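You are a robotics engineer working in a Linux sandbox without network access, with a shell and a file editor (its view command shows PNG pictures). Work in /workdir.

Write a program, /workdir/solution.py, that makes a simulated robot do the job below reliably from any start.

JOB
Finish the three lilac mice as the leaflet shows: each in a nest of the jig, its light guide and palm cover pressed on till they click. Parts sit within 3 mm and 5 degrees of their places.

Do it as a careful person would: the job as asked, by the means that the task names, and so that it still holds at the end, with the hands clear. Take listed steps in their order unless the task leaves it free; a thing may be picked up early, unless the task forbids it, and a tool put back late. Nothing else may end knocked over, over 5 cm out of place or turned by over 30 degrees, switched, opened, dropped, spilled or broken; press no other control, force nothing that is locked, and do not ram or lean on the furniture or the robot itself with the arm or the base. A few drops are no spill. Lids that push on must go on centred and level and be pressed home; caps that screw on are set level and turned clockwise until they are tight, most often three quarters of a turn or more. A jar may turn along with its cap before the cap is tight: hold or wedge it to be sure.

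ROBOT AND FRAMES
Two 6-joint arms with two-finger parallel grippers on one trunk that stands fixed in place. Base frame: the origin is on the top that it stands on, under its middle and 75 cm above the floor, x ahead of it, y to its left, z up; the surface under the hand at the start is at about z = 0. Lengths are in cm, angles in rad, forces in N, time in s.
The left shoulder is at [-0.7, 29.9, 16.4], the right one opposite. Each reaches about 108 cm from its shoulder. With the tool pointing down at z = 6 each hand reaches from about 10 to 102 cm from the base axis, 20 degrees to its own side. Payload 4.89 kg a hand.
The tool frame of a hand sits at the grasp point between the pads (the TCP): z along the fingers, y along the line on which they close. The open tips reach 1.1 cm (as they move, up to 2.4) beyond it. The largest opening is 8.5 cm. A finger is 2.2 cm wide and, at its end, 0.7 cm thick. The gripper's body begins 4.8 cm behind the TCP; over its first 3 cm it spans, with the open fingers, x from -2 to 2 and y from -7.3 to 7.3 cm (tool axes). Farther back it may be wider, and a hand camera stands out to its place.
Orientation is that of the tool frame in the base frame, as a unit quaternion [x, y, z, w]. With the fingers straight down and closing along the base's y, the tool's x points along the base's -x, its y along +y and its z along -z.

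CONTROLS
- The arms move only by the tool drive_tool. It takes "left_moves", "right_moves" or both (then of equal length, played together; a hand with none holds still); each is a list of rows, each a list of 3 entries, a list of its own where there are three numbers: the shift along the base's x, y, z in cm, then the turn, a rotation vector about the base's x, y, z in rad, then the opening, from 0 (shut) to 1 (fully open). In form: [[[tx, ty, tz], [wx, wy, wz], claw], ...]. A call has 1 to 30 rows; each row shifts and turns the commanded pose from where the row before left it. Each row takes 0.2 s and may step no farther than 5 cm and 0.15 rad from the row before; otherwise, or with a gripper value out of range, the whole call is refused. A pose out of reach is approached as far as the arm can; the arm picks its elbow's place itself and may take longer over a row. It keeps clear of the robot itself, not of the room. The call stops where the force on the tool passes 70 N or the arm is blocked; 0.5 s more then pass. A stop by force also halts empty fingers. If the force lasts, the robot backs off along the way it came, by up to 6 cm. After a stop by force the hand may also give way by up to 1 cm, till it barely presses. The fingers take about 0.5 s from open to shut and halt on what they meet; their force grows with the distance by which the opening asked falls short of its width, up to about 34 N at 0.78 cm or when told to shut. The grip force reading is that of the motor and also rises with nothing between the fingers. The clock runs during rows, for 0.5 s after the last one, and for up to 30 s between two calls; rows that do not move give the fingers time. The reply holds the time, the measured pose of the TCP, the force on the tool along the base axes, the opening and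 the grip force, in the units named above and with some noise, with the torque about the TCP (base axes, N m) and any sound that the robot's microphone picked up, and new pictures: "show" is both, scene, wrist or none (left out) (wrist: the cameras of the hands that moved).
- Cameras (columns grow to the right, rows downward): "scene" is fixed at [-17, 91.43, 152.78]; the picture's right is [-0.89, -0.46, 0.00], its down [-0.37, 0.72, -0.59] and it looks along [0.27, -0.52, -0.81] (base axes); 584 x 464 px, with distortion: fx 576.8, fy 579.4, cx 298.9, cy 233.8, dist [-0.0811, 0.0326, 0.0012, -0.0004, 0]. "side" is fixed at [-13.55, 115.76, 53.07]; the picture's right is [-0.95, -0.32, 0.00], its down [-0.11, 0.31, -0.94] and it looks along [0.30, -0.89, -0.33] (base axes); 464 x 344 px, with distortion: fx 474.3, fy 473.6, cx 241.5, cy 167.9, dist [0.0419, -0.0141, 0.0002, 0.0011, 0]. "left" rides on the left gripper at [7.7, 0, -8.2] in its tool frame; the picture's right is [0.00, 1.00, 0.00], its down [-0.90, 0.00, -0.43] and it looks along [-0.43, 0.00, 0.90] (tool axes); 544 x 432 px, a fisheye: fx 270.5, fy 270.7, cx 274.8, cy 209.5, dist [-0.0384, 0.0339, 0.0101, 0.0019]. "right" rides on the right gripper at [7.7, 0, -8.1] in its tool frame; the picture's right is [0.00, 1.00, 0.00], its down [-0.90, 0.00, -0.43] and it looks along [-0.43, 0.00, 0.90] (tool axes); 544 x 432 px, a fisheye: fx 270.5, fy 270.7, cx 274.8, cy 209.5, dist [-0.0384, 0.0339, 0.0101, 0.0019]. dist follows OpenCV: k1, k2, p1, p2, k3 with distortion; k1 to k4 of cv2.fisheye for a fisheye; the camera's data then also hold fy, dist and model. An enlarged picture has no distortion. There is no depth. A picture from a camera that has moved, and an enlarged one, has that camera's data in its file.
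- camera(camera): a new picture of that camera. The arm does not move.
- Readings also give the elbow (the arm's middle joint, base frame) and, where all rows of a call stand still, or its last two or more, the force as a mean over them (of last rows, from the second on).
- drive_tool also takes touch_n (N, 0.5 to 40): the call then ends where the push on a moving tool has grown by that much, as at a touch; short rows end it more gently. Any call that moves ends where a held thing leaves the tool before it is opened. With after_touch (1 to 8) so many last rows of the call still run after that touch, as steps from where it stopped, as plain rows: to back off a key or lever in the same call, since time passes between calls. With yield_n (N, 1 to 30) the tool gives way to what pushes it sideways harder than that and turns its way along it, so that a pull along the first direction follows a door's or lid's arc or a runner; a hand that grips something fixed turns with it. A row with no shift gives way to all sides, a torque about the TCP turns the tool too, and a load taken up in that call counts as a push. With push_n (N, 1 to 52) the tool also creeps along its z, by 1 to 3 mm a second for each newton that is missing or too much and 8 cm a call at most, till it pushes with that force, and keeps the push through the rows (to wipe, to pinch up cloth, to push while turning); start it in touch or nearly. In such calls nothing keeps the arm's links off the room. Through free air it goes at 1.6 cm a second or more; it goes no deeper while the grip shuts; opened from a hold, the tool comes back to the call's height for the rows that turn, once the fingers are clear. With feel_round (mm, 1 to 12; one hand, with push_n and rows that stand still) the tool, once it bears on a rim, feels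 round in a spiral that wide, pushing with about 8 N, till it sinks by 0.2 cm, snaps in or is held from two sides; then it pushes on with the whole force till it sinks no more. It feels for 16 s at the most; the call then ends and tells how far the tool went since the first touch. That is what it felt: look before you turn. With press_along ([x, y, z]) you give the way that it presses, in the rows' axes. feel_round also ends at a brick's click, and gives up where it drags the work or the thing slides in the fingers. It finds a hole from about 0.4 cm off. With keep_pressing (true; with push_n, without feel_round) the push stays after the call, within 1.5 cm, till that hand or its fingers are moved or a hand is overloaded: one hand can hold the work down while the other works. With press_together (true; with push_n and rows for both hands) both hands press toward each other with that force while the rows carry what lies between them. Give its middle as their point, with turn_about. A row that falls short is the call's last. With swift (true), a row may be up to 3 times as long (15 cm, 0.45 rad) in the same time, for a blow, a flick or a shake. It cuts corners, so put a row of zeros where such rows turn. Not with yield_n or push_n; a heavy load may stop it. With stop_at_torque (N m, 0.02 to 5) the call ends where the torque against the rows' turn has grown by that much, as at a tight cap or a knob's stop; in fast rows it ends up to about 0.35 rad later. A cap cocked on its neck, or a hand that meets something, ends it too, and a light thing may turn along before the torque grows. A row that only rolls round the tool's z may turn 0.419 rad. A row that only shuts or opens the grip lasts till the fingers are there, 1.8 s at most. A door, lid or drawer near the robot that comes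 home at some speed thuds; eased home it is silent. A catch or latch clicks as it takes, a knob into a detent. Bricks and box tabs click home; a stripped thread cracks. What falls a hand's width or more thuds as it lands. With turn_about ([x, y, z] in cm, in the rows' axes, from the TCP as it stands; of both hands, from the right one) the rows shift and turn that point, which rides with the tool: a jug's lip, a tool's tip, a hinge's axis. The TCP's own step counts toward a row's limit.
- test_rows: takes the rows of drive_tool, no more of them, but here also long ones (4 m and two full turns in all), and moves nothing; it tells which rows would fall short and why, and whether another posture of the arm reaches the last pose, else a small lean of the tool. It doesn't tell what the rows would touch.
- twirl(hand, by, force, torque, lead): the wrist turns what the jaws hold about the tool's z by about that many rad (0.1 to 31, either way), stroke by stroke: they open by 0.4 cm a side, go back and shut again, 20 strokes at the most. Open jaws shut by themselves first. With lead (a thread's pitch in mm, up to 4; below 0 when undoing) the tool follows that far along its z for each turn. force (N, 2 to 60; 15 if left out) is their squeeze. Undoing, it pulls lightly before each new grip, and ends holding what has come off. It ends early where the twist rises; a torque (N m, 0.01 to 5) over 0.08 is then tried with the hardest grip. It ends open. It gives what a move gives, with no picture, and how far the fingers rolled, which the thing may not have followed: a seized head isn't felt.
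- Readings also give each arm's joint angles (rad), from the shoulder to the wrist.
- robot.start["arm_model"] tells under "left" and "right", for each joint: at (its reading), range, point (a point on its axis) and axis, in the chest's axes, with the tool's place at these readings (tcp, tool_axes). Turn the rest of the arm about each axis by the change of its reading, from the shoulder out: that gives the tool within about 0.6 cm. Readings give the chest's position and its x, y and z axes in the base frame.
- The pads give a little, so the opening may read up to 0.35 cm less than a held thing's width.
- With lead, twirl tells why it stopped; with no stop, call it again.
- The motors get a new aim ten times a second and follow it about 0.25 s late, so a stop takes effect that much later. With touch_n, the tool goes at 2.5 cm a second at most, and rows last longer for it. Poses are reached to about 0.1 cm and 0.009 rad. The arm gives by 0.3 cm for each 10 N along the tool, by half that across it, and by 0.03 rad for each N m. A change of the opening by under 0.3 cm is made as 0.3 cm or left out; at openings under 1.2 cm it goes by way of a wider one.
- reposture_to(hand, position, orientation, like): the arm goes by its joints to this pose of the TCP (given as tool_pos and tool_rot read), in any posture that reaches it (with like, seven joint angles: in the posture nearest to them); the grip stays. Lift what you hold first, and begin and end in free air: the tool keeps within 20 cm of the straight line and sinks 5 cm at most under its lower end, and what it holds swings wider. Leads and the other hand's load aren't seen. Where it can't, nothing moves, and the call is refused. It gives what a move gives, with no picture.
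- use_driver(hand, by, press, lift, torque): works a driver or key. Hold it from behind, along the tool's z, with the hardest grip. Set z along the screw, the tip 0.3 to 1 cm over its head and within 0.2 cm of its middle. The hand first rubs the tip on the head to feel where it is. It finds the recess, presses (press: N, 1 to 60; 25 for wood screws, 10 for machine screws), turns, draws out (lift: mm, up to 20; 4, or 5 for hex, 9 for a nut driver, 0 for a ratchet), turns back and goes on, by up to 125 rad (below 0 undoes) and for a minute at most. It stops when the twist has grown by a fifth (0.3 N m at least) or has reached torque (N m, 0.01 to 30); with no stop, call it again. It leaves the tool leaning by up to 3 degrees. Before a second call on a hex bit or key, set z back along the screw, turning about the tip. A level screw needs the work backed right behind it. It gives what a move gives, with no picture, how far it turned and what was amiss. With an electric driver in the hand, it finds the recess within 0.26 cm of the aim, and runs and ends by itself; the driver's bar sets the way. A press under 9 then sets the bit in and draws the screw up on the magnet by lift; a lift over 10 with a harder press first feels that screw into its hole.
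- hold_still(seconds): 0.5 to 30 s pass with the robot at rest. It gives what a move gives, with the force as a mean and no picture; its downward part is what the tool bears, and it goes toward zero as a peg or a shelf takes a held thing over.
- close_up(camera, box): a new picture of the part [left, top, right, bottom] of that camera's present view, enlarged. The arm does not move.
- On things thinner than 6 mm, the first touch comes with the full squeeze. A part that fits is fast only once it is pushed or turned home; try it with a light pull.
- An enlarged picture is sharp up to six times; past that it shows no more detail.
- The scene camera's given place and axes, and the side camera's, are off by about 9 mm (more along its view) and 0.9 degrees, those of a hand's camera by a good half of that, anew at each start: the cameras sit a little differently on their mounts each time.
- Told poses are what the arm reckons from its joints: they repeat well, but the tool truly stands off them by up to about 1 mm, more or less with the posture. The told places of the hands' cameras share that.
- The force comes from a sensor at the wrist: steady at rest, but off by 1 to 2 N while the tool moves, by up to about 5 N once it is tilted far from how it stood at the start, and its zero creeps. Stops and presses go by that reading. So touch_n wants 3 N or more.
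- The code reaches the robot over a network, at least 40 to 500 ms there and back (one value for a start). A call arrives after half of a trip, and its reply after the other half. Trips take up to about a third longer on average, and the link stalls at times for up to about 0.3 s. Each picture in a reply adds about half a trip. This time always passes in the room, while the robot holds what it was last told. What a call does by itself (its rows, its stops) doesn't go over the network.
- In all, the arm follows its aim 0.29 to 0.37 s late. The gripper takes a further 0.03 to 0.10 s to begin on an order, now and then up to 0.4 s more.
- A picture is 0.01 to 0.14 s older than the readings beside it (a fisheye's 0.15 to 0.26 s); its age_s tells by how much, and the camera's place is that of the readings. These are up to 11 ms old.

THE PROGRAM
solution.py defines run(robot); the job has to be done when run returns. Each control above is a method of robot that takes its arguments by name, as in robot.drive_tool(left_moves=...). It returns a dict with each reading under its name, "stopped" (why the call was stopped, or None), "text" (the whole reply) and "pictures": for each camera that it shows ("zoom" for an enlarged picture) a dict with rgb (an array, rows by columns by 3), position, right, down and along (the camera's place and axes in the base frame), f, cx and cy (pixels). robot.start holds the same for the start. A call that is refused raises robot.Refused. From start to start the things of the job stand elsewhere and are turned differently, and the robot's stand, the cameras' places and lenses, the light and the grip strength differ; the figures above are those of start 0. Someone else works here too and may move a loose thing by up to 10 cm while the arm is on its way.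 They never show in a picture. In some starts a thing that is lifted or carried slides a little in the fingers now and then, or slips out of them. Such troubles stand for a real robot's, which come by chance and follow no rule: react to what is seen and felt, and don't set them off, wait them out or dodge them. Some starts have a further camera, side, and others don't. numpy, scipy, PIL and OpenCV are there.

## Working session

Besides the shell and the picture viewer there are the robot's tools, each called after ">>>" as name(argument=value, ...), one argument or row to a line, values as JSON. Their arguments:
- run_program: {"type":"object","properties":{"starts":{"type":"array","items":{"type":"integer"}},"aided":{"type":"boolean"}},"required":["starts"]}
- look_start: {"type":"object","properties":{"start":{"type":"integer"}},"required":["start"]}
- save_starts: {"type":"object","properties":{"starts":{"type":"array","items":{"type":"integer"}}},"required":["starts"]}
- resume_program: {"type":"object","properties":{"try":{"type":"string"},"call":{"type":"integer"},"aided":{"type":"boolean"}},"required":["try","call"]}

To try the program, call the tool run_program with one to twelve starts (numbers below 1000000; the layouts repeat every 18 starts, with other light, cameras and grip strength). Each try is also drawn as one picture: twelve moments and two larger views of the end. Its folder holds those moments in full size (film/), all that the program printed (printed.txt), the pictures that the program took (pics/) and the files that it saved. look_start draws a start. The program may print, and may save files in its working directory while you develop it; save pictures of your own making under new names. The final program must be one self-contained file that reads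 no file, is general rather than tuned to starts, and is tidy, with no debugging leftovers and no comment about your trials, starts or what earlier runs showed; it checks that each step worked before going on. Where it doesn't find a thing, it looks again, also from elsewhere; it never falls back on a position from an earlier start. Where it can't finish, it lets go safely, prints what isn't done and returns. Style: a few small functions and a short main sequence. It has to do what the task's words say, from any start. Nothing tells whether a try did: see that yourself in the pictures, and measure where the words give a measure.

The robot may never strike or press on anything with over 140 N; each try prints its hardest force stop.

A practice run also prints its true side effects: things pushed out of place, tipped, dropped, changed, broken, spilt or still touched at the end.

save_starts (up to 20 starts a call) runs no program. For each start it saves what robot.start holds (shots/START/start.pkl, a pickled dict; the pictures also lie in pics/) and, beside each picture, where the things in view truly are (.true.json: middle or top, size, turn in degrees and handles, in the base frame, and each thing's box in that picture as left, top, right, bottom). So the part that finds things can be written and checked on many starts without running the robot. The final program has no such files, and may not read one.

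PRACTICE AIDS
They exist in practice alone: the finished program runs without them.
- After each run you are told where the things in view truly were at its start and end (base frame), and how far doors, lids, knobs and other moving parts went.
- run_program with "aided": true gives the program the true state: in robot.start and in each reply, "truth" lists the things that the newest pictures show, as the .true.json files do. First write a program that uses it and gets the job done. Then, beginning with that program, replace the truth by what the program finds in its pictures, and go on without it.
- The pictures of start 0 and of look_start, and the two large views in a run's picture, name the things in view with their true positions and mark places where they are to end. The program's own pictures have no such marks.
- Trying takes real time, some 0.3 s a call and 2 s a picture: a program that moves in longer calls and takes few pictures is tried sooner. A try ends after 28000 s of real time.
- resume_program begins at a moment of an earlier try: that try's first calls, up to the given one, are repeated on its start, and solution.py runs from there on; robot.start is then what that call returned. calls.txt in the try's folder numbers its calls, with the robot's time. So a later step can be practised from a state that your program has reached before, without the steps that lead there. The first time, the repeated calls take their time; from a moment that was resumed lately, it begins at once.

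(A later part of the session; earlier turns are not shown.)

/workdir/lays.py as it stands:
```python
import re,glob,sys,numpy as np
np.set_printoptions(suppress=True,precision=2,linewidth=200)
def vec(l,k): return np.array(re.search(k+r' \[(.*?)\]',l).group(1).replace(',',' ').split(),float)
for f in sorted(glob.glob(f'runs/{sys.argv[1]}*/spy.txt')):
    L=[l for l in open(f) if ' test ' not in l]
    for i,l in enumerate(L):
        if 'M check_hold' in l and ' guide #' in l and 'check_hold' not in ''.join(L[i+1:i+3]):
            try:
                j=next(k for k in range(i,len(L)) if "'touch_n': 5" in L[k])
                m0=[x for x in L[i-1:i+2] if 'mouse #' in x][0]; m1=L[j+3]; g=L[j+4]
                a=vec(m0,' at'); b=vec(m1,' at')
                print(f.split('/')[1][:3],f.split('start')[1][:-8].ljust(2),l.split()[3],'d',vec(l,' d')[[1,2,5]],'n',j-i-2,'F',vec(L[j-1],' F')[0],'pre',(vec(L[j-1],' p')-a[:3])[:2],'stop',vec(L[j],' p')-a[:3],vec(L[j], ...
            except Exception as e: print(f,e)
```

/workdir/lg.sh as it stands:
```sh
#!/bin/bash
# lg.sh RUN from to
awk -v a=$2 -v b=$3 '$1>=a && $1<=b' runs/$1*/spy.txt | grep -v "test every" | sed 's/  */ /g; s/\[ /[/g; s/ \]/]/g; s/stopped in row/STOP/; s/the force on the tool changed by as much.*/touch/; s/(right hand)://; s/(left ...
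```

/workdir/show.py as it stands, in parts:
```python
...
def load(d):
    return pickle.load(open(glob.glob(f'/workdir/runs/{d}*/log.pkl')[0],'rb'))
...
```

```bash
cd /workdir && ./lg.sh 025_start14 165 235 200
```

```text
165 r 4 t 308.1 p [40.26, -28.62, 4.92] F [0.4, 1.3, -0.1] w 0.35 g 38.5 
166 r 5 t 309.9 p [40.22, -28.63, 10.43] F [0.2, 0.9, -0.1] w 0.35 g 38.8 
167 r 13 t 313.2 p [33.74, -15.02, 12.61] F [0.3, 0.4, 0.2] w 0.35 g 38.9 
168 r 10 {'touch_n': 8} t 316.0 p [33.72, -15.01, 9.47] F [0.7, 1.5, 0.3] w 0.35 g 37.8 
169 M check_hold r guide #39 m=0.68 at [33.72 -15.2 6.17 0.54] d [-0.01 -0.17 -0.04 0.38 -0.02 -0.64] err [0.02 0. 0.07] 0.5 tilt 0
170 M seated r mouse #40 m=0.87 at [32.68 -15.06 1.03 -0.08] d [0.03 -0.08 -0.01 -0.14 0.01 0.] err [-0.02 -0.06 0.03] -0.1 tilt 0
171 r 4 t 320.3 p [33.96, -14.97, 7.9] F [0.3, 0.5, 0.6] w 0.35 g 37.8 
172 r 4 t 321.8 p [34.04, -14.88, 7.89] F [0.5, -0.1, 0.4] w 0.35 g 38.8 
173 r 4 t 323.4 p [34.06, -14.98, 7.89] F [0.4, 0.5, 0.5] w 0.35 g 38.0 
174 r 4 t 324.9 p [33.94, -14.98, 7.88] F [0.4, 0.4, 0.8] w 0.35 g 39.1 
175 r 4 t 326.4 p [33.85, -15.0, 7.88] F [1.0, 0.3, 0.2] w 0.35 g 38.6 
176 r 4 t 328.0 p [33.72, -14.91, 7.86] F [1.3, 0.5, 0.5] w 0.35 g 38.7 
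177 r 4 t 329.5 p [33.71, -14.91, 7.85] F [1.0, 0.4, 0.2] w 0.35 g 38.1 
178 r 4 t 331.0 p [33.64, -14.91, 7.87] F [1.2, 0.2, -0.2] w 0.35 g 38.4 
179 r 4 t 332.6 p [33.59, -14.93, 7.92] F [1.6, 0.6, 1.1] w 0.35 g 38.5 
180 r 4 t 334.1 p [33.57, -14.97, 7.96] F [3.6, 0.9, 0.8] w 0.35 g 38.3 
181 r 9 {'touch_n': 5} t 335.5 p [33.47, -14.96, 7.32] F [0.7, 0.5, 0.0] w 0.0 g 34.3 STOP 5  the held thing left the tool; the commanded pose is now the measured one
182 r 4 t 337.3 p [33.47, -14.96, 7.31] F [0.9, 0.3, 0.4] w 1.0 g 0.0 
183 r 5 t 339.0 p [33.44, -15.09, 12.39] F [0.6, 1.0, 0.0] w 1.0 g 0.0 
184 M seated r mouse #41 m=0.95 at [32.57 -15.07 1.07 -0.26] d [-0.08 -0.08 0.03 -0.32 -0.01 0.05] err [-0.03 -0.07 0.07] -0.3 tilt 0
185 M seated r guide #42 m=0.42 NONE at [32.61 -14.64 3.8 -0.23] d [-1.03 0.43 -0.04 0.03 0.16 -0.04] err [-8.69 0.46 2.4] -55.2 tilt 78
185 PRINT Trying again: the light guide is not where it was expected.
186 r 4 t 343.1 p [33.44, -15.09, 12.39] F [0.7, 0.8, -0.6] w 2.2 g 0.0 
187 r 4 t 344.6 p [33.44, -15.09, 12.39] F [0.6, 1.2, -0.2] w 2.2 g 0.1 
188 r 4 t 346.5 p [33.44, -15.09, 12.38] F [0.7, 1.1, -0.1] w 8.53 g 0.1 
189 r 4 t 348.1 p [33.75, -14.95, 13.99] F [0.4, 0.7, 0.0] w 8.53 g 0.0 
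190 M find_again r guide #43 m=0.56 NONE at [32.57 -14.62 3.51 -0.19] d [-1.15 0.37 -0.3 -0.25 0.11 -0.21] err [-8.73 0.48 2.11] -55.2 tilt 78
191 r 4 t 352.5 p [33.74, -14.94, 13.99] F [0.4, 0.8, 0.0] w 8.53 g 0.1 
193 r 21 t 357.6 p [32.01, -7.88, 37.99] F [1.0, 0.8, -0.5] w 8.53 g 0.1 
195 M locate r guide #45 m=0.19 NONE at [41.49 -13.99 1.67 52.29] d [1.04 -0.11 0.07 11.7 0.05 -0.04] err [0.19 1.11 0.27] -2.7 tilt 78
196 M locate r guide #46 m=0.78 at [32.02 -28.66 1.6 0.12] d [-0.07 -0.67 -0. -1.38 0.11 0.04] err [0.02 0.14 -0.] 0.1 tilt 0
198 r 4 t 364.0 p [32.01, -7.88, 37.99] F [0.7, 1.0, -0.7] w 2.2 g 0.0 
199 r 21 t 369.0 p [32.01, -28.6, 11.8] F [0.6, 0.6, 0.2] w 2.2 g 0.0 
200 M pick_up r guide #47 m=0.96 at [32. -28.69 1.39 0.1] d [-0.01 -0.03 -0.2 -0.02 -0.09 -0.12] err [0. 0.11 -0.21] 0.1 tilt 0
201 r 4 t 371.0 p [32.01, -28.6, 11.8] F [0.8, 0.9, -0.2] w 0.0 g 32.9 
202 r 5 t 372.7 p [31.98, -28.75, 6.02] F [0.5, 0.5, 0.5] w 0.0 g 32.4 
203 r 20 {'touch_n': 3} t 375.7 p [32.08, -28.74, 5.15] F [0.3, 0.6, 1.2] w 0.0 g 32.5 STOP 12  touch
204 r 4 t 377.2 p [32.02, -28.73, 6.16] F [0.0, 0.7, -0.3] w 0.0 g 32.4 
205 r 4 t 378.9 p [32.02, -28.73, 6.16] F [0.2, 0.7, -0.1] w 2.2 g 0.0 
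206 r 8 {'touch_n': 6} t 381.3 p [32.04, -28.71, 4.81] F [1.0, 1.0, 0.5] w 2.2 g 0.0 
207 M pick_up r guide #48 m=1.00 at [32.02 -28.56 1.26 0.04] d [0.01 0.13 -0.34 -0.06 0.01 -0.26] err [0.02 0.24 -0.34] 0.0 tilt 0
208 r 4 t 383.1 p [32.04, -28.71, 4.92] F [0.6, 1.0, 0.0] w 2.2 g 0.1 
209 r 4 t 384.6 p [31.94, -28.61, 4.81] F [0.3, 0.6, 0.4] w 2.2 g 0.2 
210 r 4 t 386.2 p [32.04, -28.7, 4.91] F [1.1, 1.2, 0.2] w 2.2 g 0.1 
211 r 4 t 387.5 p [32.12, -28.68, 5.12] F [-0.2, 1.5, 5.6] w 0.0 g 32.6  STOP 1  the force on the tool passed its limit at 70 N (the readings are from after the stop); the c
212 r 4 t 388.4 p [32.12, -28.68, 5.15] F [0.3, 1.2, 1.7] w 0.0 g 34.8  STOP 3  the held thing left the tool; the commanded pose is now the measured one
213 r 4 t 389.9 p [32.12, -28.68, 5.16] F [0.1, 1.3, 0.5] w 0.0 g 34.2 
213 PRINT Trying again: the light guide was not gripped.
214 r 4 t 391.6 p [32.12, -28.68, 5.15] F [0.2, 1.2, 0.3] w 1.2 g 0.1 
215 r 5 t 393.4 p [32.11, -28.69, 10.48] F [0.8, 0.5, -0.5] w 1.2 g 0.0 
216 r 4 t 395.5 p [32.11, -28.68, 10.47] F [1.3, 0.3, -0.6] w 8.53 g 0.1 
217 r 12 t 398.7 p [33.72, -14.98, 14.13] F [0.5, 0.1, 0.2] w 8.53 g 0.0 
218 M find_again r guide #49 m=0.56 NONE at [32.59 -14.6 3.49 -0.2] d [-1.13 0.38 -0.32 -0.26 0.09 -0.22] err [-8.71 0.5 2.09] -55.2 tilt 78
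219 r 4 t 401.9 p [33.72, -14.98, 14.13] F [0.1, 0.4, 0.1] w 8.53 g 0.0 
221 r 21 t 406.9 p [31.98, -7.96, 38.01] F [-0.1, 1.0, -0.5] w 8.53 g 0.1 
223 M locate r guide #51 m=0.42 NONE at [30.18 -12.38 1.59 -92.36] d [-0.16 -0.49 -0.01 -2.36 -0.08 -0.] err [-11.12 2.72 0.19] -147.4 tilt 78
224 M locate r guide #52 m=0.21 NONE at [39.27 -13.44 1.58 46.78] d [-0.29 1.75 -0.02 6.19 -0.03 -0.01] err [-2.03 1.66 0.18] -8.2 tilt 78
225 M locate r guide #53 m=0.18 NONE at [27.21 -1.52 1.61 -14.45] d [-0.63 3.23 0.01 9.55 -0.13 0.04] err [-14.09 13.58 0.21] -69.5 tilt 78
226 M locate r guide #54 m=0.43 NONE at [30.32 -1.92 1.6 -86.74] d [-0.31 -0.15 0. 3.26 -0.06 -0.01] err [-10.98 13.18 0.2] -141.7 tilt 78
228 r 12 t 419.9 p [31.99, -21.99, 37.94] F [0.4, 1.6, -0.7] w 8.53 g 0.0 
230 M locate r guide #56 m=0.08 NONE at [39.88 -14.12 1.57 36.58] d [-0.15 0.89 -0.03 3.18 -0.02 -0.] err [-1.42 0.98 0.17] -18.4 tilt 78
231 M locate r guide #57 m=0.42 NONE at [31.81 -28.75 1.55 -0.06] d [-0.16 -0.27 -0.05 -0.06 -0.15 -0.] err [0.01 0.05 -0.05] -0.1 tilt 10
232 M locate r guide #58 m=1.00 at [23.85 -28.76 1.48 -0.03] d [-0.12 -0.36 -0.12 0.13 0.22 0.03] err [0.05 0.04 -0.12] -0.0 tilt 0
233 test right hand would fall short: row 8 (row 8: the arm would meet the robot's body; short by 0.6 cm and 0.0 rad; another posture of the arm reaches the la
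234 test right hand would fall short: row 8 (row 8: the arm would meet the robot's body; short by 0.9 cm and 0.0 rad; another posture of the arm reaches the la
235 r 4 t 427.6 p [31.99, -21.99, 38.03] F [0.4, 1.3, -0.4] w 8.53 g 0.0 
```

```bash
cd /workdir && ./lg.sh 025_start15 262 285 170; echo; ./lg.sh 025_start8 168 182 170; echo; ./lg.sh 025_start11 225 243 170; echo; ./lg.sh 025_start11 292 316 170
```

```text
262 r 4 t 464.4 p [32.02, -22.0, 38.01] F [-0.2, -0.6, 0.0] w 2.16 g 0.0 head pan, tilt: [0.059, 1.114]
263 r 22 t 469.6 p [27.03, -28.72, 11.66] F [-0.1, -0.2, 0.1] w 2.16 g 0.1 head pan, tilt: [0.059, 1.114]
264 M pick_up r guide #50 m=0.93 at [26.96 -28.74 1.38 -0.09] d [-0.09 0.04 -0.11 -0.06 0.14 -0.04] err [-0.04 0.06 -0.22] -0.1 tilt 0
265 r 4 t 471.7 p [27.03, -28.72, 11.66] F [-0.2, -0.2, -0.1] w 0.0 g 36.0 head pan, tilt: [0.059, 1.114]
266 r 5 t 473.6 p [26.89, -28.74, 5.99] F [-0.6, -0.6, 0.7] w 0.0 g 36.3 head pan, tilt: [0.059, 1.114]
267 r 20 {'touch_n': 3} t 476.5 p [26.94, -28.72, 5.14] F [-0.4, -0.6, 1.3] w 0.0 g 35.0 head pan, tilt: [0.059, 1.114] STOP 11  touch
268 r 4 t 478.1 p [26.94, -28.72, 6.16] F [-0.5, 0.0, 0.0] w 0.0 g 35.9 head pan, tilt: [0.059, 1.114]
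269 r 4 t 480.0 p [26.95, -28.72, 6.15] F [-0.6, 0.0, 0.3] w 2.19 g 0.0 head pan, tilt: [0.059, 1.114]
270 r 8 {'touch_n': 6} t 482.4 p [26.93, -28.74, 4.83] F [-0.4, -0.1, 0.8] w 2.19 g 0.1 head pan, tilt: [0.059, 1.114]
271 M pick_up r guide #51 m=1.00 at [26.99 -28.62 1.26 -0.07] d [0.03 0.13 -0.33 0.02 0.06 -0.22] err [-0.01 0.18 -0.34] -0.1 tilt 0
272 r 4 t 484.4 p [26.93, -28.74, 4.83] F [-0.2, -0.1, 1.0] w 2.19 g 0.0 head pan, tilt: [0.059, 1.114]
273 r 4 t 486.1 p [26.93, -28.75, 4.82] F [-0.4, -0.6, 1.4] w 2.19 g 0.0 head pan, tilt: [0.059, 1.114]
274 r 4 t 487.7 p [26.99, -28.72, 4.92] F [-0.5, -0.3, 0.4] w 2.19 g 0.0 head pan, tilt: [0.059, 1.114]
275 r 4 t 489.7 p [27.04, -28.69, 5.11] F [-0.5, -0.1, 6.9] w 0.0 g 35.0 head pan, tilt: [0.059, 1.114]
275 PRINT Trying again: the light guide was not gripped.
276 r 4 t 492.0 p [27.03, -28.69, 5.12] F [-0.3, -0.3, 0.5] w 1.19 g 0.1 head pan, tilt: [0.059, 1.114]
277 r 5 t 493.8 p [26.96, -28.72, 10.26] F [-0.4, -0.2, -0.3] w 1.19 g 0.0 head pan, tilt: [0.059, 1.114]
278 r 4 t 495.8 p [26.96, -28.72, 10.26] F [-0.2, -0.3, -0.1] w 8.53 g 0.1 head pan, tilt: [0.059, 1.114]
279 r 15 t 499.7 p [28.73, -5.01, 14.13] F [0.1, -0.3, 0.6] w 8.53 g 0.1 head pan, tilt: [0.059, 1.114]
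280 M find_again r guide #52 m=0.57 NONE at [27.62 -4.66 3.55 0.31] d [-1.07 0.33 -0.23 0.36 0.05 -0.15] err [-0.98 10.34 -0.25] 1.3 tilt 0
281 r 4 t 503.9 p [28.73, -5.01, 14.13] F [0.2, 0.0, 0.4] w 8.53 g 0.2 head pan, tilt: [0.059, 1.114]
283 r 21 t 509.1 p [31.99, -7.93, 37.96] F [-0.7, -0.1, -0.4] w 8.53 g 0.0 head pan, tilt: [0.059, 1.114]
285 M locate r guide #54 m=0.44 NONE at [47.35 -12.47 1.41 82.79] d [0.35 1.64 -0.19 -1.21 0.03 0.36] err [18.75 2.53 -2.39] 83.8 tilt 0

168 r 4 t 332.6 p [40.32, 1.35, 11.78] F [-0.5, -0.3, 0.3] w 0.0 g 28.3 
169 r 5 t 334.5 p [40.28, 1.25, 6.05] F [0.0, -0.1, 1.0] w 0.0 g 28.2 
170 r 20 {'touch_n': 3} t 337.7 p [40.26, 1.3, 5.17] F [0.3, 0.5, 0.9] w 0.0 g 25.9 STOP 12  touch
171 r 4 t 339.4 p [40.27, 1.29, 6.19] F [0.2, -0.3, -0.3] w 0.0 g 28.3 
172 r 4 t 341.4 p [40.27, 1.29, 6.19] F [0.3, -0.1, -0.3] w 2.2 g 0.1 
173 r 8 {'touch_n': 6} t 343.9 p [40.27, 1.29, 4.86] F [0.3, 0.2, 0.6] w 2.2 g 0.0 
174 M pick_up r guide #44 m=1.00 at [40.25 1.46 1.29 0.19] d [0.01 0.16 -0.33 -0.01 -0.08 -0.24] err [0.05 0.26 -0.31] 0.2 tilt 0
175 r 4 t 346.2 p [40.28, 1.28, 4.86] F [0.0, 0.3, 0.8] w 2.2 g 0.1 
176 r 4 t 348.0 p [40.28, 1.28, 4.86] F [-0.1, 0.1, 0.7] w 2.2 g 0.2 
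177 r 4 t 349.7 p [40.15, 1.31, 4.96] F [0.3, -0.1, 0.2] w 2.2 g 0.0 
178 r 4 t 351.6 p [40.23, 1.34, 5.16] F [-0.1, -1.0, 4.4] w 0.0 g 26.2 
178 PRINT Trying again: the light guide was not gripped.
179 r 4 t 354.0 p [40.22, 1.34, 5.17] F [-0.1, -0.1, -0.3] w 1.21 g 0.0 
180 r 5 t 355.9 p [40.2, 1.35, 10.25] F [0.3, 0.4, -0.9] w 1.21 g 0.1 
181 r 4 t 358.0 p [40.2, 1.35, 10.24] F [0.0, 0.7, -0.9] w 8.51 g 0.0 
182 r 14 t 361.8 p [33.77, 15.03, 14.12] F [-0.2, 0.4, -0.1] w 8.51 g 0.1 

225 r 4 t 513.3 p [31.96, -36.0, 38.1] F [-1.2, 0.6, -1.1] w 2.21 g 0.0 
226 r 24 t 519.2 p [45.3, -33.65, 11.73] F [-1.2, -0.1, -0.3] w 2.21 g 0.1 
227 M pick_up r guide #64 m=0.93 at [45.1 -33.58 1.38 -0.02] d [-0.11 0.12 -0.18 0.16 -0.09 -0.1] err [-0.1 0.22 -0.22] -0.0 tilt 0
228 r 4 t 522.1 p [45.3, -33.65, 11.73] F [-1.4, 0.0, -0.2] w 0.0 g 26.5 
229 r 5 t 524.2 p [45.09, -33.63, 5.97] F [-1.0, 0.3, 0.2] w 0.0 g 26.1 
230 r 20 {'touch_n': 3} t 527.7 p [45.11, -33.62, 5.1] F [-0.5, 0.1, 0.5] w 0.0 g 23.6 STOP 12  touch
231 r 4 t 529.6 p [45.13, -33.62, 6.09] F [-0.7, 0.4, -0.4] w 0.0 g 26.5 
232 r 4 t 531.7 p [45.14, -33.61, 6.09] F [-1.4, 0.0, -0.7] w 2.21 g 0.1 
233 r 8 {'touch_n': 6} t 534.4 p [45.13, -33.48, 4.82] F [-0.9, 0.9, 0.0] w 2.21 g 0.0 
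234 M pick_up r guide #65 m=1.00 at [45.1 -33.46 1.27 -0.02] d [-0. 0.13 -0.28 0. -0.1 -0.2] err [-0.1 0.34 -0.33] -0.0 tilt 0
235 r 4 t 537.2 p [45.15, -33.63, 4.81] F [-1.7, 0.1, 0.0] w 2.21 g 0.1 
236 r 4 t 539.1 p [45.07, -33.56, 4.81] F [-1.6, 0.2, -0.2] w 2.21 g 0.1 
237 r 4 t 540.9 p [45.07, -33.56, 4.81] F [-0.9, 0.8, -0.1] w 2.21 g 0.1 
238 r 4 t 543.0 p [45.14, -33.63, 4.82] F [-1.1, 0.0, 0.0] w 0.36 g 29.4 
239 r 5 t 545.1 p [45.13, -33.59, 10.5] F [-1.3, 0.0, -0.5] w 0.36 g 29.4 
240 r 15 t 547.8 p [31.98, -24.99, 11.8] F [-1.2, -0.2, -0.2] w 0.0 g 27.5 STOP 8  the held thing left the tool; the commanded pose is now the measured one
240 PRINT Trying again: the right arm did not arrive: STOP 8  the held thing left the tool; the commanded pose is now the measured one.
241 r 4 t 549.8 p [31.97, -25.0, 11.78] F [-1.2, -0.1, 0.1] w 1.2 g 0.0 
242 r 4 t 551.8 p [31.96, -25.0, 11.78] F [-1.0, -0.1, 0.4] w 1.2 g 0.1 
243 r 4 t 554.1 p [31.96, -25.0, 11.78] F [-1.3, -0.5, 0.3] w 8.53 g 0.1 

292 r 4 t 657.4 p [38.47, -19.92, 7.8] F [-0.8, -0.3, 0.0] w 0.36 g 29.9 
293 r 4 t 659.3 p [38.47, -19.92, 7.8] F [-0.9, -0.4, 0.3] w 0.36 g 29.8 
294 r 4 t 661.2 p [38.4, -19.92, 7.94] F [1.9, 0.4, 1.1] w 0.36 g 29.6 
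295 r 9 {'touch_n': 5} t 662.7 p [38.29, -19.88, 7.42] F [-0.8, 0.2, 0.3] w 0.0 g 27.7 STOP 4  the held thing left the tool; the commanded pose is now the measured one
296 r 4 t 664.6 p [38.92, -19.95, 7.84] F [-1.0, 0.1, -0.2] w 0.0 g 27.6 
297 r 4 t 666.5 p [39.03, -19.95, 7.94] F [-0.5, 0.2, 0.0] w 0.0 g 27.4 
298 r 4 t 668.4 p [38.95, -19.86, 7.84] F [-0.8, -0.1, 0.3] w 0.0 g 27.2 
299 r 4 t 670.3 p [38.89, -19.95, 7.82] F [-0.6, 0.3, 0.3] w 0.0 g 27.8 
300 r 4 t 672.1 p [38.8, -19.9, 7.8] F [-1.2, 0.1, -0.1] w 0.0 g 27.4 
301 r 4 t 674.1 p [38.74, -19.96, 7.83] F [-1.5, 0.4, 0.3] w 0.0 g 26.8 
302 r 4 t 676.0 p [38.67, -19.93, 7.81] F [-1.8, 0.3, 0.2] w 0.0 g 26.8 
303 r 4 t 677.9 p [38.52, -19.93, 7.83] F [-1.4, 0.2, -0.4] w 0.0 g 27.5 
304 r 4 t 679.8 p [38.52, -19.93, 7.83] F [-1.5, 0.1, 0.0] w 0.0 g 27.4 
305 r 4 t 681.7 p [38.4, -19.93, 7.8] F [-1.6, 0.7, 0.1] w 0.0 g 27.0 
306 r 4 t 683.7 p [38.4, -19.93, 7.8] F [-1.5, 0.4, 0.6] w 0.0 g 27.6 
307 r 4 t 685.6 p [38.25, -19.95, 7.82] F [-1.2, 0.3, 0.3] w 0.0 g 27.9 
308 r 4 t 687.5 p [38.11, -19.97, 7.8] F [-1.1, 0.5, 0.1] w 0.0 g 27.2 
309 r 9 {'touch_n': 5} t 690.5 p [38.1, -19.95, 7.19] F [-3.0, 0.1, 4.3] w 0.0 g 27.1 
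310 r 4 t 692.5 p [38.08, -19.95, 7.15] F [-2.9, 1.0, 2.4] w 1.01 g 0.1 
311 r 5 t 694.6 p [38.15, -19.99, 12.04] F [-1.4, 0.8, 0.3] w 1.01 g 0.0 
312 M seated r mouse #74 m=0.96 at [37.67 -19.99 1.02 0.03] d [0.07 -0.01 -0.01 0.05 0.03 0.08] err [-0.13 0.01 0.02] 0.0 tilt 0
313 M seated r guide #75 m=0.54 NONE at [37.72 -19.42 3.41 0.08] d [-1.02 0.57 -0.38 0.04 0.09 -0.33] err [-10.08 0.78 3.21] 2.1 tilt 90
313 PRINT Trying again: the light guide is not where it was expected.
314 r 4 t 700.3 p [38.15, -19.99, 12.04] F [-1.2, 0.7, 0.6] w 2.21 g 0.0 
315 r 4 t 702.2 p [38.15, -19.99, 12.04] F [-1.2, 0.7, 0.6] w 2.21 g 0.1 
316 r 4 t 704.5 p [38.15, -19.99, 12.03] F [-1.3, 0.7, 0.3] w 8.53 g 0.0 
```

```bash
cd /workdir && cat runs/025_start16/printed.txt | tail -30; python3 - <<'E'
import pickle
d=pickle.load(open('shots/0/start.pkl','rb'))
print(d.keys())
print(d['text'] if 'text' in d else '')
E
cat shots/0/pics/000_scene.true.json | python3 -c "
import json,sys
d=json.load(sys.stdin)
for t in (d if isinstance(d,list) else d.get('things',d)): print(t)
" | cut -c1-260 | head -40
```

```text
calls 433 pics 90 t 866.4 real 1514
dict_keys(['stopped', 'text', 'time', 'left_tool_pos', 'left_tool_rot', 'left_ft_force', 'left_torque', 'left_width', 'left_grasp_force', 'left_joint angles', 'left_elbow', 'right_tool_pos', 'right_tool_rot', 'right_ft_force', 'right_torque', 'right_width', 'right_grasp_force', 'right_joint angles', 'right_elbow', 'chest position', 'chest axes', 'pictures', 'arm_model'])
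time: 0.0
left_tool_pos: [47.35, 3.65, 29.45]
left_tool_rot: [-0.001, 1.0, 0.0, 0.0]
left_ft_force: [0.0, 0.0, 0.0]
left_torque: [0.0, 0.0, 0.0]
left_width: 8.5
left_grasp_force: 0.1
left_joint angles: [0.508, 0.138, 0.0, 1.557, 1.696, 1.571, 0.508]
left_elbow: [10.78, 38.5, 58.51]
right_tool_pos: [43.41, -43.03, 25.25]
right_tool_rot: [-0.001, 1.0, -0.001, 0.001]
right_ft_force: [0.0, 0.0, 0.0]
right_torque: [0.0, 0.0, 0.0]
right_width: 8.5
right_grasp_force: 0.1
right_joint angles: [-0.393, -0.326, 0.0, 2.082, 1.758, 1.571, -0.394]
right_elbow: [-6.29, -36.09, 56.7]
chest position: [-0.0, 0.02, 16.41]
chest axes: [[1.0, 0.0004, 0.0], [-0.0004, 1.0, 0.0], [0.0, 0.0, 1.0]]
{'name': 'bare lilac mouse', 'centre': [26.8, 18.0, 1.9], 'size': [6.6, 12.6, 3.9], 'yaw': -22.0, 'tilt': 0, 'foot_top_z': [0.0, 3.9], 'box': [262, 282, 301, 314]}
{'name': 'bare lilac mouse', 'centre': [42.2, 19.2, 1.9], 'size': [6.6, 12.6, 3.9], 'yaw': -19.0, 'tilt': 0, 'foot_top_z': [0.0, 3.9], 'box': [216, 264, 254, 297]}
{'name': 'bare lilac mouse', 'centre': [23.6, 35.3, 1.9], 'size': [6.6, 12.6, 3.9], 'yaw': 176.0, 'tilt': 0, 'foot_top_z': [0.0, 3.9], 'box': [244, 331, 278, 371]}
{'name': 'pink light guide', 'centre': [28.8, -33.8, 1.6], 'size': [6.5, 0.4, 2.3], 'yaw': -90.0, 'tilt': 0, 'foot_top_z': [0.4, 2.8], 'box': [341, 173, 350, 187]}
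{'name': 'lilac palm cover', 'centre': [28.0, -43.6, 1.6], 'size': [6.6, 4.9, 3.1], 'yaw': -89.0, 'tilt': 9, 'foot_top_z': [-0.3, 3.5], 'box': [351, 156, 369, 172]}
{'name': 'pink light guide', 'centre': [37.0, -33.8, 1.6], 'size': [6.5, 0.4, 2.3], 'yaw': -90.0, 'tilt': 0, 'foot_top_z': [0.4, 2.8], 'box': [320, 165, 329, 179]}
{'name': 'lilac palm cover', 'centre': [36.7, -42.6, 1.6], 'size': [6.6, 4.9, 3.1], 'yaw': -92.0, 'tilt': 9, 'foot_top_z': [-0.3, 3.5], 'box': [329, 150, 346, 165]}
{'name': 'pink light guide', 'centre': [45.2, -33.8, 1.6], 'size': [6.5, 0.4, 2.3], 'yaw': -90.0, 'tilt': 0, 'foot_top_z': [0.4, 2.8], 'box': [299, 158, 308, 170]}
{'name': 'lilac palm cover', 'centre': [45.7, -42.6, 1.6], 'size': [6.6, 4.9, 3.1], 'yaw': -82.0, 'tilt': 9, 'foot_top_z': [-0.3, 3.5], 'box': [306, 142, 323, 157]}
{'name': 'left mouse button', 'centre': [43.1, 16.1, 2.7], 'handles': [[42.3, 14.7, 2.7]], 'moves': 'turns', 'axis': [0.94, -0.33, 0.0], 'pivot': [42.3, 19.5, 3.4], 'now': -0.0, 'shut_open': [0.0, 1.0], 'box': [227, 264, 250, 276]}
{'name': 'yellow speed button', 'centre': [41.9, 18.3, 3.4], 'moves': 'slides', 'axis': [0.0, 0.0, -1.0], 'now': -0.0, 'shut_open': [0.0, 0.1]}
{'name': 'scroll wheel', 'centre': [41.1, 16.0, 2.4], 'moves': 'turns', 'axis': [0.94, -0.33, 0.0], 'pivot': [41.1, 16.0, 2.4], 'now': -0.0, 'shut_open': [0.0, 360.0]}
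{'name': 'yellow thumb button', 'centre': [44.7, 17.0, 2.2], 'moves': 'slides', 'axis': [-0.94, 0.33, 0.0], 'now': -0.0, 'shut_open': [0.0, 0.1]}
{'name': 'leaflet', 'centre': [65.3, -10.2, 13.3], 'size': [42.0, 19.3, 26.5], 'yaw': -90.0, 'tilt': 0, 'foot_top_z': [0.0, 26.5], 'box': [159, 92, 274, 246]}
{'name': 'right mouse button', 'centre': [39.6, 17.3, 2.7], 'handles': [[39.3, 15.7, 2.7]], 'moves': 'turns', 'axis': [0.94, -0.33, 0.0], 'pivot': [42.3, 19.5, 3.4], 'now': -0.0, 'shut_open': [0.0, 1.0], 'box': [235, 268, 254, 285]}
{'name': 'yellow thumb button', 'centre': [29.2, 15.7, 2.2], 'moves': 'slides', 'axis': [-0.93, 0.37, 0.0], 'now': -0.0, 'shut_open': [0.0, 0.1]}
```

```bash
cd /workdir && python3 lays.py 025; python3 lays.py 023; grep -n "check_hold r guide\|check_hold l guide" runs/025_start16/spy.txt | cut -c1-100
```

```text
025 1  r d [-0.12 -0.02 -0.28] n 8 F 1.5 pre [0.88 0.08] stop [0.92 0.1  6.19] [-0.1  0.1  1.7] rel -0.02 mv 0.11 1.00
025 1  r d [-0.05  0.    0.32] n 10 F 2.2 pre [0.84 0.08] stop [0.87 0.06 6.23] [0.9 0.3 0.2] rel -0.01 mv -0.16 1.00
runs/025_start1/spy.txt 'NoneType' object has no attribute 'group'
runs/025_start11/spy.txt 'NoneType' object has no attribute 'group'
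025 14 r d [-0.17 -0.04 -0.64] n 10 F 3.6 pre [0.89 0.09] stop [0.79 0.1  6.29] [0.7 0.5 0. ] rel 0.0 mv -0.11 0.42
025 14 l d [-0.08 -0.04 -0.74] n 6 F 2.2 pre [1.01 0.08] stop [1.04 0.06 6.29] [0.5 0.2 1. ] rel 0.0 mv -0.02 1.00
025 15 r d [-0.1  -0.02 -0.59] n 8 F 1.9 pre [1.03 0.02] stop [1.04 0.04 6.24] [1.1 0.2 1.1] rel 0.0 mv -0.03 1.00
runs/025_start15/spy.txt 'NoneType' object has no attribute 'group'
025 16 l d [-0.08 -0.01  0.34] n 7 F 1.4 pre [0.93 0.07] stop [0.94 0.06 6.25] [2.5 1.1 3.1] rel -0.02 mv 0.06 1.00
025 16 l d [-0.14 -0.03 -0.49] n 9 F 3.8 pre [0.94 0.14] stop [0.97 0.15 6.25] [1.2 0.  0.9] rel -0.11 mv -0.09 1.00
025 16 l d [-0.08 -0.02 -0.54] n 9 F 2.5 pre [0.91 0.05] stop [0.93 0.04 6.23] [-0.3  0.4  3.4] rel -0.02 mv 0.03 1.00
025 4  r d [-0.1  -0.03 -0.96] n 7 F 1.6 pre [0.94 0.03] stop [0.91 0.03 6.32] [0.4 1.1 1.6] rel 0.0 mv -0.08 1.00
runs/025_start4/spy.txt 'NoneType' object has no attribute 'group'
025 4  r d [-0.12 -0.04 -1.48] n 9 F 3.4 pre [0.85 0.  ] stop [0.86 0.01 6.34] [0.5 0.2 1.6] rel 0.0 mv -0.16 1.00
025 8  r d [-0.13 -0.02 -0.78] n 8 F 3.4 pre [0.88 0.18] stop [0.92 0.17 6.23] [1.  0.5 0.5] rel 0.0 mv -0.03 1.00
025 8  r d [-0.13 -0.01  0.12] n 7 F 3.1 pre [0.91 0.18] stop [0.95 0.15 6.26] [1.9 0.2 3.7] rel -0.15 mv 0.07 1.00
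025 8  r d [-0.03 -0.02 -0.12] n 9 F 3.1 pre [0.92 0.05] stop [0.9  0.05 6.26] [4.2 0.  2.9] rel 0.0 mv -0.1 1.00
runs/025_start9/spy.txt 'NoneType' object has no attribute 'group'
runs/025_start9/spy.txt 'NoneType' object has no attribute 'group'
025 9  l d [-0.16 -0.03 -0.56] n 8 F 3.1 pre [0.79 0.1 ] stop [0.83 0.08 6.28] [2.1 1.8 3.7] rel 0.0 mv -0.16 1.00
023 10 r d [-0.05  0.02  2.01] n 6 F 3.2 pre [0.98 0.16] stop [0.98 0.16 6.25] [0.7 0.4 0.3] rel 0.01 mv -0.05 1.00
023 10 r d [-0.03  0.02  2.03] n 9 F 1.7 pre [0.89 0.12] stop [0.9  0.13 6.28] [0.4 0.1 0.8] rel 0.0 mv -0.14 1.00
023 10 r d [-0.05  0.01  1.11] n 9 F 2.4 pre [0.9  0.12] stop [0.89 0.12 6.23] [0.6 0.3 1.1] rel 0.0 mv -0.14 1.00
023 11 l d [-0.04  0.02  2.05] n 8 F 1.2 pre [0.94 0.1 ] stop [0.94 0.02 6.27] [ 1.1 -0.6 -0.2] rel -0.01 mv -0.09 1.00
023 11 l d [-0.06  0.02  2.55] n 8 F 1.6 pre [1.   0.15] stop [1.01 0.18 6.24] [ 0.8 -0.3  0.6] rel 0.0 mv 0.0 1.00
023 11 l d [-0.12  0.01  2.06] n 8 F 3.1 pre [0.87 0.19] stop [0.85 0.24 6.51] [ 1.8 -1.3 -0.2] rel -0.12 mv -0.1 0.36
023 12 l d [-0.07  0.03  2.75] n 7 F 2.9 pre [0.92 0.25] stop [0.92 0.24 6.28] [0.6 0.2 0.6] rel 0.01 mv -0.11 1.00
023 12 l d [-0.19  0.01  1.79] n 8 F 3.2 pre [0.85 0.28] stop [0.87 0.3  6.26] [ 0.7 -0.5  1.5] rel 0.0 mv -0.2 1.00
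023 12 l d [-0.12  0.01  1.95] n 8 F 2.0 pre [0.95 0.26] stop [0.94 0.26 6.27] [ 0.7 -0.1  1.2] rel 0.0 mv -0.1 1.00
023 13 r d [-0.03  0.04  2.37] n 6 F 2.9 pre [0.97 0.21] stop [0.99 0.12 6.2 ] [0.6 0.3 1.4] rel 0.0 mv -0.07 1.00
023 13 r d [0.04 0.03 1.89] n 8 F 1.5 pre [0.91 0.07] stop [0.93 0.09 6.23] [0.6 0.4 0.9] rel 0.0 mv -0.1 1.00
023 13 r d [0.   0.03 1.25] n 6 F 1.8 pre [1.03 0.13] stop [1.02 0.13 6.24] [-0.3  0.4  0.2] rel -0.01 mv -0.05 1.00
023 14 r d [-0.13  0.01  1.56] n 10 F 3.3 pre [0.8  0.19] stop [0.8  0.2  6.23] [1.7 0.9 1. ] rel 0.01 mv -0.2 1.00
023 14 r d [-0.18  0.01  1.39] n 8 F 4.3 pre [0.99 0.31] stop [1.   0.31 6.26] [0.9 0.8 0.7] rel 0.01 mv -0.02 1.00
023 14 l d [-0.08  0.01  1.63] n 8 F 3.5 pre [0.97 0.13] stop [0.97 0.14 6.39] [1.1 0.3 0.4] rel -0.09 mv -0.06 1.00
023 15 r d [-0.1   0.01  1.45] n 8 F 1.0 pre [1.02 0.27] stop [1.01 0.27 6.31] [ 0.5 -0.6  1.2] rel 0.0 mv -0.08 1.00
023 15 r d [-0.13  0.01  1.07] n 9 F 2.1 pre [0.91 0.21] stop [0.93 0.18 6.31] [0.4 0.3 1.6] rel 0.0 mv -0.17 1.00
023 15 l d [-0.08 -0.    1.05] n 9 F 2.1 pre [0.98 0.07] stop [0.92 0.15 6.22] [ 1.5 -0.5  0.9] rel 0.0 mv -0.14 1.00
023 16 l d [-0.08  0.02  1.31] n 7 F 1.9 pre [1.06 0.17] stop [1.01 0.15 6.25] [ 0.  -0.6  1.5] rel 0.0 mv -0.02 1.00
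023 16 l d [-0.11  0.04  3.19] n 9 F 2.6 pre [0.94 0.3 ] stop [0.92 0.25 6.27] [0.8 0.2 1.4] rel 0.0 mv -0.1 1.00
023 16 l d [-0.05  0.02  2.38] n 10 F 2.7 pre [0.91 0.1 ] stop [0.91 0.16 6.28] [0.1 0.  1.1] rel 0.0 mv -0.14 0.56
023 3  l d [-0.08  0.01  1.06] n 8 F 2.9 pre [0.88 0.13] stop [0.89 0.18 6.43] [ 1.3 -0.1  0.3] rel -0.11 mv -0.13 1.00
023 3  l d [-0.09  0.05  3.11] n 7 F 2.0 pre [0.91 0.33] stop [0.89 0.26 6.27] [ 1.  -0.2  1.8] rel 0.0 mv -0.11 1.00
023 3  l d [-0.12  0.02  1.34] n 11 F 3.7 pre [0.87 0.21] stop [0.89 0.2  6.45] [ 1.4 -0.1  0.3] rel 0.0 mv -0.13 1.00
023 9  l d [-0.11  0.03  2.77] n 9 F 3.0 pre [0.9  0.32] stop [0.9  0.29 6.25] [1.6 0.4 0.7] rel 0.01 mv -0.13 1.00
023 9  l d [-0.1   0.02  2.17] n 9 F 2.8 pre [0.93 0.19] stop [0.91 0.16 6.24] [1.3 0.2 0.5] rel 0.0 mv -0.1 1.00
023 9  l d [-0.05  0.01  1.97] n 8 F 2.6 pre [0.94 0.21] stop [0.92 0.18 6.25] [ 1.4  0.7 -0.3] rel 0.0 mv -0.1 1.00
149:164 M check_hold l guide #40 m=0.68  at [ 38.66 -10.03   6.19   0.72] d [-0.01 -0.08 -0.01  0.56
199:215 M check_hold l guide #49 m=0.68  at [38.73 -0.11  6.19  0.5 ] d [-0.01 -0.14 -0.03  0.5  -0.
251:268 M check_hold l guide #58 m=0.71  at [38.71  9.87  6.27 -1.09] d [-0.   -0.08 -0.02 -1.09  0.
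```

```bash
cd /workdir && ./lg.sh 025_start16 160 195 170; echo; grep -n "check_hold . guide" runs/023_start15/spy.txt | cut -c1-60
```

```text
160 l 4 t 345.3 p [45.17, -23.72, 4.82] F [0.0, 0.4, 0.2] w 0.36 g 33.2 
161 l 5 t 347.3 p [45.19, -23.67, 10.55] F [0.1, 0.0, -0.4] w 0.36 g 33.6 
162 l 15 t 351.3 p [38.66, -9.96, 12.55] F [-0.3, -0.4, 0.2] w 0.36 g 33.0 
163 l 10 {'touch_n': 8} t 354.2 p [38.65, -9.97, 9.47] F [0.1, -0.1, 0.8] w 0.36 g 32.7 
164 M check_hold l guide #40 m=0.68 at [38.66 -10.03 6.19 0.72] d [-0.01 -0.08 -0.01 0.56 -0.42 0.34] err [-0.04 -0.03 -0.01] 0.7 tilt 2
165 M seated l mouse #41 m=0.86 at [37.64 -10.05 1.03 0.] d [0.03 -0.06 -0.03 0. 0.07 0.07] err [-0.06 -0.05 0.03] 0.0 tilt 0
166 l 4 t 359.3 p [38.98, -9.96, 7.9] F [0.1, -0.2, 0.4] w 0.36 g 33.4 
167 l 4 t 361.1 p [38.9, -9.98, 7.9] F [0.7, -0.4, 0.3] w 0.36 g 33.5 
168 l 4 t 362.9 p [38.9, -9.98, 7.9] F [-0.1, -0.3, 0.6] w 0.36 g 33.4 
169 l 4 t 364.8 p [38.82, -9.96, 7.89] F [0.5, 0.0, 0.3] w 0.36 g 33.7 
170 l 4 t 366.6 p [38.71, -9.97, 7.91] F [0.2, 0.0, 0.1] w 0.36 g 33.4 
171 l 4 t 368.4 p [38.61, -9.98, 7.9] F [0.9, 0.3, 0.2] w 0.36 g 33.3 
172 l 4 t 370.1 p [38.57, -9.98, 7.9] F [1.4, -0.5, 0.2] w 0.36 g 33.5 
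173 l 9 {'touch_n': 5} t 372.9 p [38.58, -9.99, 7.28] F [2.5, 1.1, 3.1] w 0.36 g 33.3 
174 l 4 t 374.9 p [38.56, -10.01, 7.23] F [-0.6, -1.1, 2.2] w 0.99 g 0.5 
175 l 5 t 377.0 p [38.54, -9.9, 12.1] F [0.5, -0.3, -0.4] w 0.99 g 0.0 
176 M seated l mouse #42 m=0.96 at [37.7 -10.15 1.04 -0.55] d [0.09 -0.16 -0.02 -0.55 0.04 0.13] err [0. -0.06 0.04] 0.5 tilt 0
177 M seated l guide #43 m=1.00 at [38.82 -10.1 3.8 -0.69] d [0.04 0.07 -0.01 -0.14 -0.09 0.04] err [-0.08 0. -0.1] 0.3 tilt 0
178 l 4 t 380.5 p [38.54, -9.9, 12.1] F [0.8, -0.5, -0.3] w 0.0 g 30.8 
179 l 4 t 382.3 p [39.06, -10.22, 10.56] F [-0.5, -0.1, 0.3] w 0.0 g 30.8 
180 l 4 t 384.1 p [38.9, -10.1, 8.09] F [0.3, 0.5, 0.9] w 0.0 g 30.4 
181 l 4 t 385.9 p [39.04, -10.25, 8.07] F [0.5, -0.1, 0.4] w 0.0 g 30.3 
182 l 4 t 387.7 p [39.02, -10.17, 8.09] F [0.0, 0.3, 0.1] w 0.0 g 30.9 
183 l 4 t 389.4 p [39.02, -10.16, 7.88] F [0.4, 0.0, 0.1] w 0.0 g 30.8 
184 l 4 t 391.2 p [39.03, -10.14, 7.56] F [0.1, 0.1, 0.5] w 0.0 g 30.6 
185 l 4 t 393.0 p [39.03, -10.17, 7.47] F [-0.4, 0.0, 3.1] w 0.0 g 30.7 
186 l 4 t 394.9 p [39.04, -10.2, 7.43] F [-0.9, 1.0, 9.4] w 0.0 g 31.0 
187 l 4 t 396.7 p [39.06, -10.22, 7.41] F [-2.1, 2.2, 14.4] w 0.0 g 28.2 
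188 l 4 t 398.6 p [39.08, -10.25, 7.37] F [-2.5, 3.6, 18.6] w 0.0 g 27.8 
189 l 4 t 400.3 p [39.04, -10.2, 7.28] F [-4.0, 3.2, 22.3] w 0.0 g 27.8 heard: snap
190 l 4 t 402.1 p [39.03, -10.16, 10.32] F [0.8, -0.6, -0.3] w 0.0 g 30.1 
191 M seated l mouse #44 m=0.91 at [37.72 -10.14 1.04 -0.42] d [0.11 -0.15 -0.02 -0.43 0.05 0.12] err [0.03 -0.04 0.04] -0.4 tilt 0
192 l 4 t 405.3 p [39.03, -10.16, 10.31] F [0.6, -0.4, -0.6] w 8.53 g 0.0 
194 l 23 t 411.3 p [32.02, -22.07, 37.94] F [-0.9, -0.1, 0.0] w 8.53 g 0.1 

209:224 M check_hold r guide #43 m=0.75  at [ 28.67 -15.11  
252:268 M check_hold r guide #51 m=0.75  at [28.73 -5.11  6.
303:320 M check_hold l guide #59 m=0.56  at [28.8   4.9   6.
```

```bash
cd /workdir && ./lg.sh 023_start15 262 300 170; python3 - <<'E'
import pickle,numpy as np
L=pickle.load(open('/workdir/runs/025_start16/log.pkl','rb'))
print(L[40].keys())
for i,p in enumerate(L):
    T=p.get('truth') or []
    s=[(t['centre'],t['now']) for t in T if 'speed' in t['name'] and abs(t['now'])>0]
    if s: print(i,p.get('tag'),s)
E
cat spy.py
```

```text
262 r 4 t 467.9 p [26.97, -28.77, 4.62] F [-0.2, -0.1, 0.7] w 2.16 g 0.0 head pan, tilt: [0.059, 1.114]
263 r 4 t 469.6 p [26.96, -28.77, 4.62] F [-0.1, -0.1, 0.8] w 2.16 g 0.0 head pan, tilt: [0.059, 1.114]
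264 r 4 t 471.4 p [26.96, -28.69, 4.64] F [-0.4, 0.1, 1.0] w 0.35 g 40.6 head pan, tilt: [0.059, 1.114]
265 r 5 t 473.2 p [26.95, -28.79, 10.45] F [0.3, 0.0, -0.2] w 0.35 g 39.8 head pan, tilt: [0.059, 1.114]
266 r 15 t 477.1 p [28.7, -4.93, 12.36] F [0.4, 0.3, -0.4] w 0.35 g 40.5 head pan, tilt: [0.059, 1.114]
267 r 10 {'touch_n': 8} t 479.9 p [28.74, -4.97, 9.31] F [-0.6, -0.5, 1.0] w 0.35 g 40.9 head pan, tilt: [0.059, 1.114]
268 M check_hold r guide #51 m=0.75 at [28.73 -5.11 6.22 0.52] d [-0.01 -0.13 0.01 0.6 -0.01 1.07] err [0.03 -0.01 -0.08] 0.5 tilt 0
269 M seated r mouse #52 m=0.84 at [27.68 -5.05 0.97 0.37] d [0.06 -0.04 -0.03 0.4 0.26 -0.07] err [-0.01 -0.05 -0.03] 0.4 tilt 0
270 r 4 t 484.2 p [28.96, -4.93, 7.67] F [-0.4, -0.8, 1.1] w 0.35 g 40.3 head pan, tilt: [0.059, 1.114]
271 r 4 t 485.8 p [29.07, -4.82, 7.57] F [-0.2, -1.0, 0.7] w 0.35 g 40.9 head pan, tilt: [0.059, 1.114]
272 r 4 t 487.4 p [29.06, -4.83, 7.68] F [-0.5, -0.7, 0.6] w 0.35 g 40.3 head pan, tilt: [0.059, 1.114]
273 r 4 t 489.1 p [28.96, -4.83, 7.69] F [0.1, -0.5, 0.4] w 0.35 g 40.1 head pan, tilt: [0.059, 1.114]
274 r 4 t 490.7 p [28.86, -4.84, 7.66] F [0.0, -0.2, 0.2] w 0.35 g 40.6 head pan, tilt: [0.059, 1.114]
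275 r 4 t 492.3 p [28.86, -4.84, 7.66] F [0.0, -0.4, 0.2] w 0.35 g 40.3 head pan, tilt: [0.059, 1.114]
276 r 4 t 494.0 p [28.76, -4.85, 7.67] F [0.2, -0.4, 0.0] w 0.35 g 40.8 head pan, tilt: [0.059, 1.114]
277 r 4 t 495.6 p [28.67, -4.86, 7.66] F [0.0, -0.6, -0.3] w 0.35 g 40.6 head pan, tilt: [0.059, 1.114]
278 r 4 t 497.2 p [28.59, -4.84, 7.66] F [2.1, -0.5, 0.1] w 0.35 g 39.9 head pan, tilt: [0.059, 1.114]
279 r 6 {'touch_n': 5} t 498.7 p [28.61, -4.87, 7.28] F [0.4, 0.3, 1.6] w 0.35 g 40.6 head pan, tilt: [0.059, 1.114] STOP 4  touch
280 r 4 t 500.5 p [28.61, -4.87, 7.28] F [0.1, 0.1, 0.8] w 1.0 g 0.1 head pan, tilt: [0.059, 1.114]
281 r 5 t 502.4 p [28.59, -4.75, 12.23] F [-0.3, -0.5, -0.3] w 1.0 g 0.0 head pan, tilt: [0.059, 1.114]
282 M seated r mouse #53 m=0.95 at [27.51 -5.03 1.01 0.02] d [-0.11 -0.02 0.01 0.05 0.26 -0.01] err [-0.08 -0.03 0.01] 0.0 tilt 0
283 M seated r guide #54 m=1.00 at [28.6 -5.01 3.92 -0.07] d [0. 0.02 0.15 -0.09 0.01 0.1] err [-0. -0.01 0.02] -0.1 tilt 0
284 r 4 t 504.8 p [28.59, -4.75, 12.33] F [-0.4, -0.5, 0.1] w 0.0 g 35.7 head pan, tilt: [0.059, 1.114]
285 r 4 t 506.5 p [28.86, -5.06, 10.37] F [-0.5, -0.2, 1.2] w 0.0 g 36.1 head pan, tilt: [0.059, 1.114]
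286 r 4 t 508.1 p [28.87, -5.06, 8.09] F [-0.1, -0.7, 0.6] w 0.0 g 36.3 head pan, tilt: [0.059, 1.114]
287 r 4 t 509.8 p [28.87, -4.95, 8.0] F [-0.7, -0.2, 0.3] w 0.0 g 35.8 head pan, tilt: [0.059, 1.114]
288 r 4 t 511.4 p [28.77, -5.06, 8.12] F [-0.4, -0.4, 0.3] w 0.0 g 36.5 head pan, tilt: [0.059, 1.114]
289 r 4 t 513.0 p [28.76, -5.08, 7.78] F [-0.2, -0.3, 0.3] w 0.0 g 35.9 head pan, tilt: [0.059, 1.114]
290 r 4 t 514.7 p [28.76, -5.08, 7.6] F [0.0, -0.8, 0.4] w 0.0 g 36.4 head pan, tilt: [0.059, 1.114]
291 r 4 t 516.3 p [28.78, -5.05, 7.44] F [0.0, -0.7, 3.5] w 0.0 g 36.5 head pan, tilt: [0.059, 1.114]
292 r 4 t 518.0 p [28.81, -5.03, 7.4] F [-1.3, -1.5, 9.0] w 0.0 g 34.8 head pan, tilt: [0.059, 1.114]
293 r 4 t 519.6 p [28.82, -5.04, 7.39] F [-2.4, -2.8, 14.3] w 0.0 g 35.3 head pan, tilt: [0.059, 1.114]
294 r 4 t 521.2 p [28.8, -5.03, 7.28] F [-3.5, -3.7, 19.2] w 0.0 g 35.2 head pan, tilt: [0.059, 1.114] heard: snap
295 r 4 t 522.9 p [28.77, -5.1, 10.6] F [0.0, -0.4, 0.1] w 0.0 g 36.0 head pan, tilt: [0.059, 1.114]
296 r 4 t 525.1 p [28.77, -5.1, 10.6] F [0.0, -0.2, -0.4] w 8.53 g 0.0 head pan, tilt: [0.059, 1.114]
298 r 21 t 530.3 p [32.0, -35.99, 38.04] F [-0.8, 0.0, -0.5] w 8.53 g 0.0 head pan, tilt: [0.059, 1.114]
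300 M locate r guide #56 m=0.89 at [18.9 -28.76 1.53 -0.11] d [-0.12 0.13 -0.07 -0.5 -0.29 -0.05] err [0.1 0.04 -0.07] -0.1 tilt 0
dict_keys(['n', 'h', 'pic', 'truth', 'tag', 'reply', 'pose', 'balance', 'hand', 'kind', 'guess', 'fit', 'match'])
import pickle,time,numpy as np
class Spy:
    """records pictures and short notes of every call"""
    def __init__(s,r): s._r=r; s.start=r.start; s.Refused=r.Refused; s.pics=[]; s.n=0; s.truth=r.start.get('truth'); s.f=open('spy.txt','w'); s.tag=''; s.last=r.start
    def note(s,*a): print(s.n,*a,file=s.f,flush=True)
    def __getattr__(s,name):
        def call(**k):
            s.n+=1; r=getattr(s._r,name)(**k)
            if name=='test_rows': s.note('  test',r['text'][:150].replace('\n',' ')); return r
            if 'left_tool_pos' in r: s.last=r
            if r.get('truth'): s.truth=r['truth']
            for c,p in (r.get('pictures') or {}).items(): s.pics.append(dict(n=s.n,h=k.get('camera',c),pic=p,truth=r.get('truth'),tag=s.tag,reply={a:b for a,b in s.last.items() if a not in('pictures','text','truth','arm_model')}))
            if name=='drive_tool':
                h='left' if 'left_moves' in k else 'right'
                extra=' '.join(l for l in r['text'].split('\n') if not l.startswith(('left_','right_','chest','time','left joints','right joints','truth')))
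                s.note('  ',h[0],len(k[h+'_moves']),{a:b for a,b in k.items() if 'moves' not in a} or '','t',r['time'],'p',r[h+'_tool_pos'],'F',r[h+'_ft_force'],'w',r[h+'_width'],'g',r[h+'_grasp_force'],extra[:160])
            return r
        return call
    def dump(s): pickle.dump(s.pics,open('log.pkl','wb'))
```

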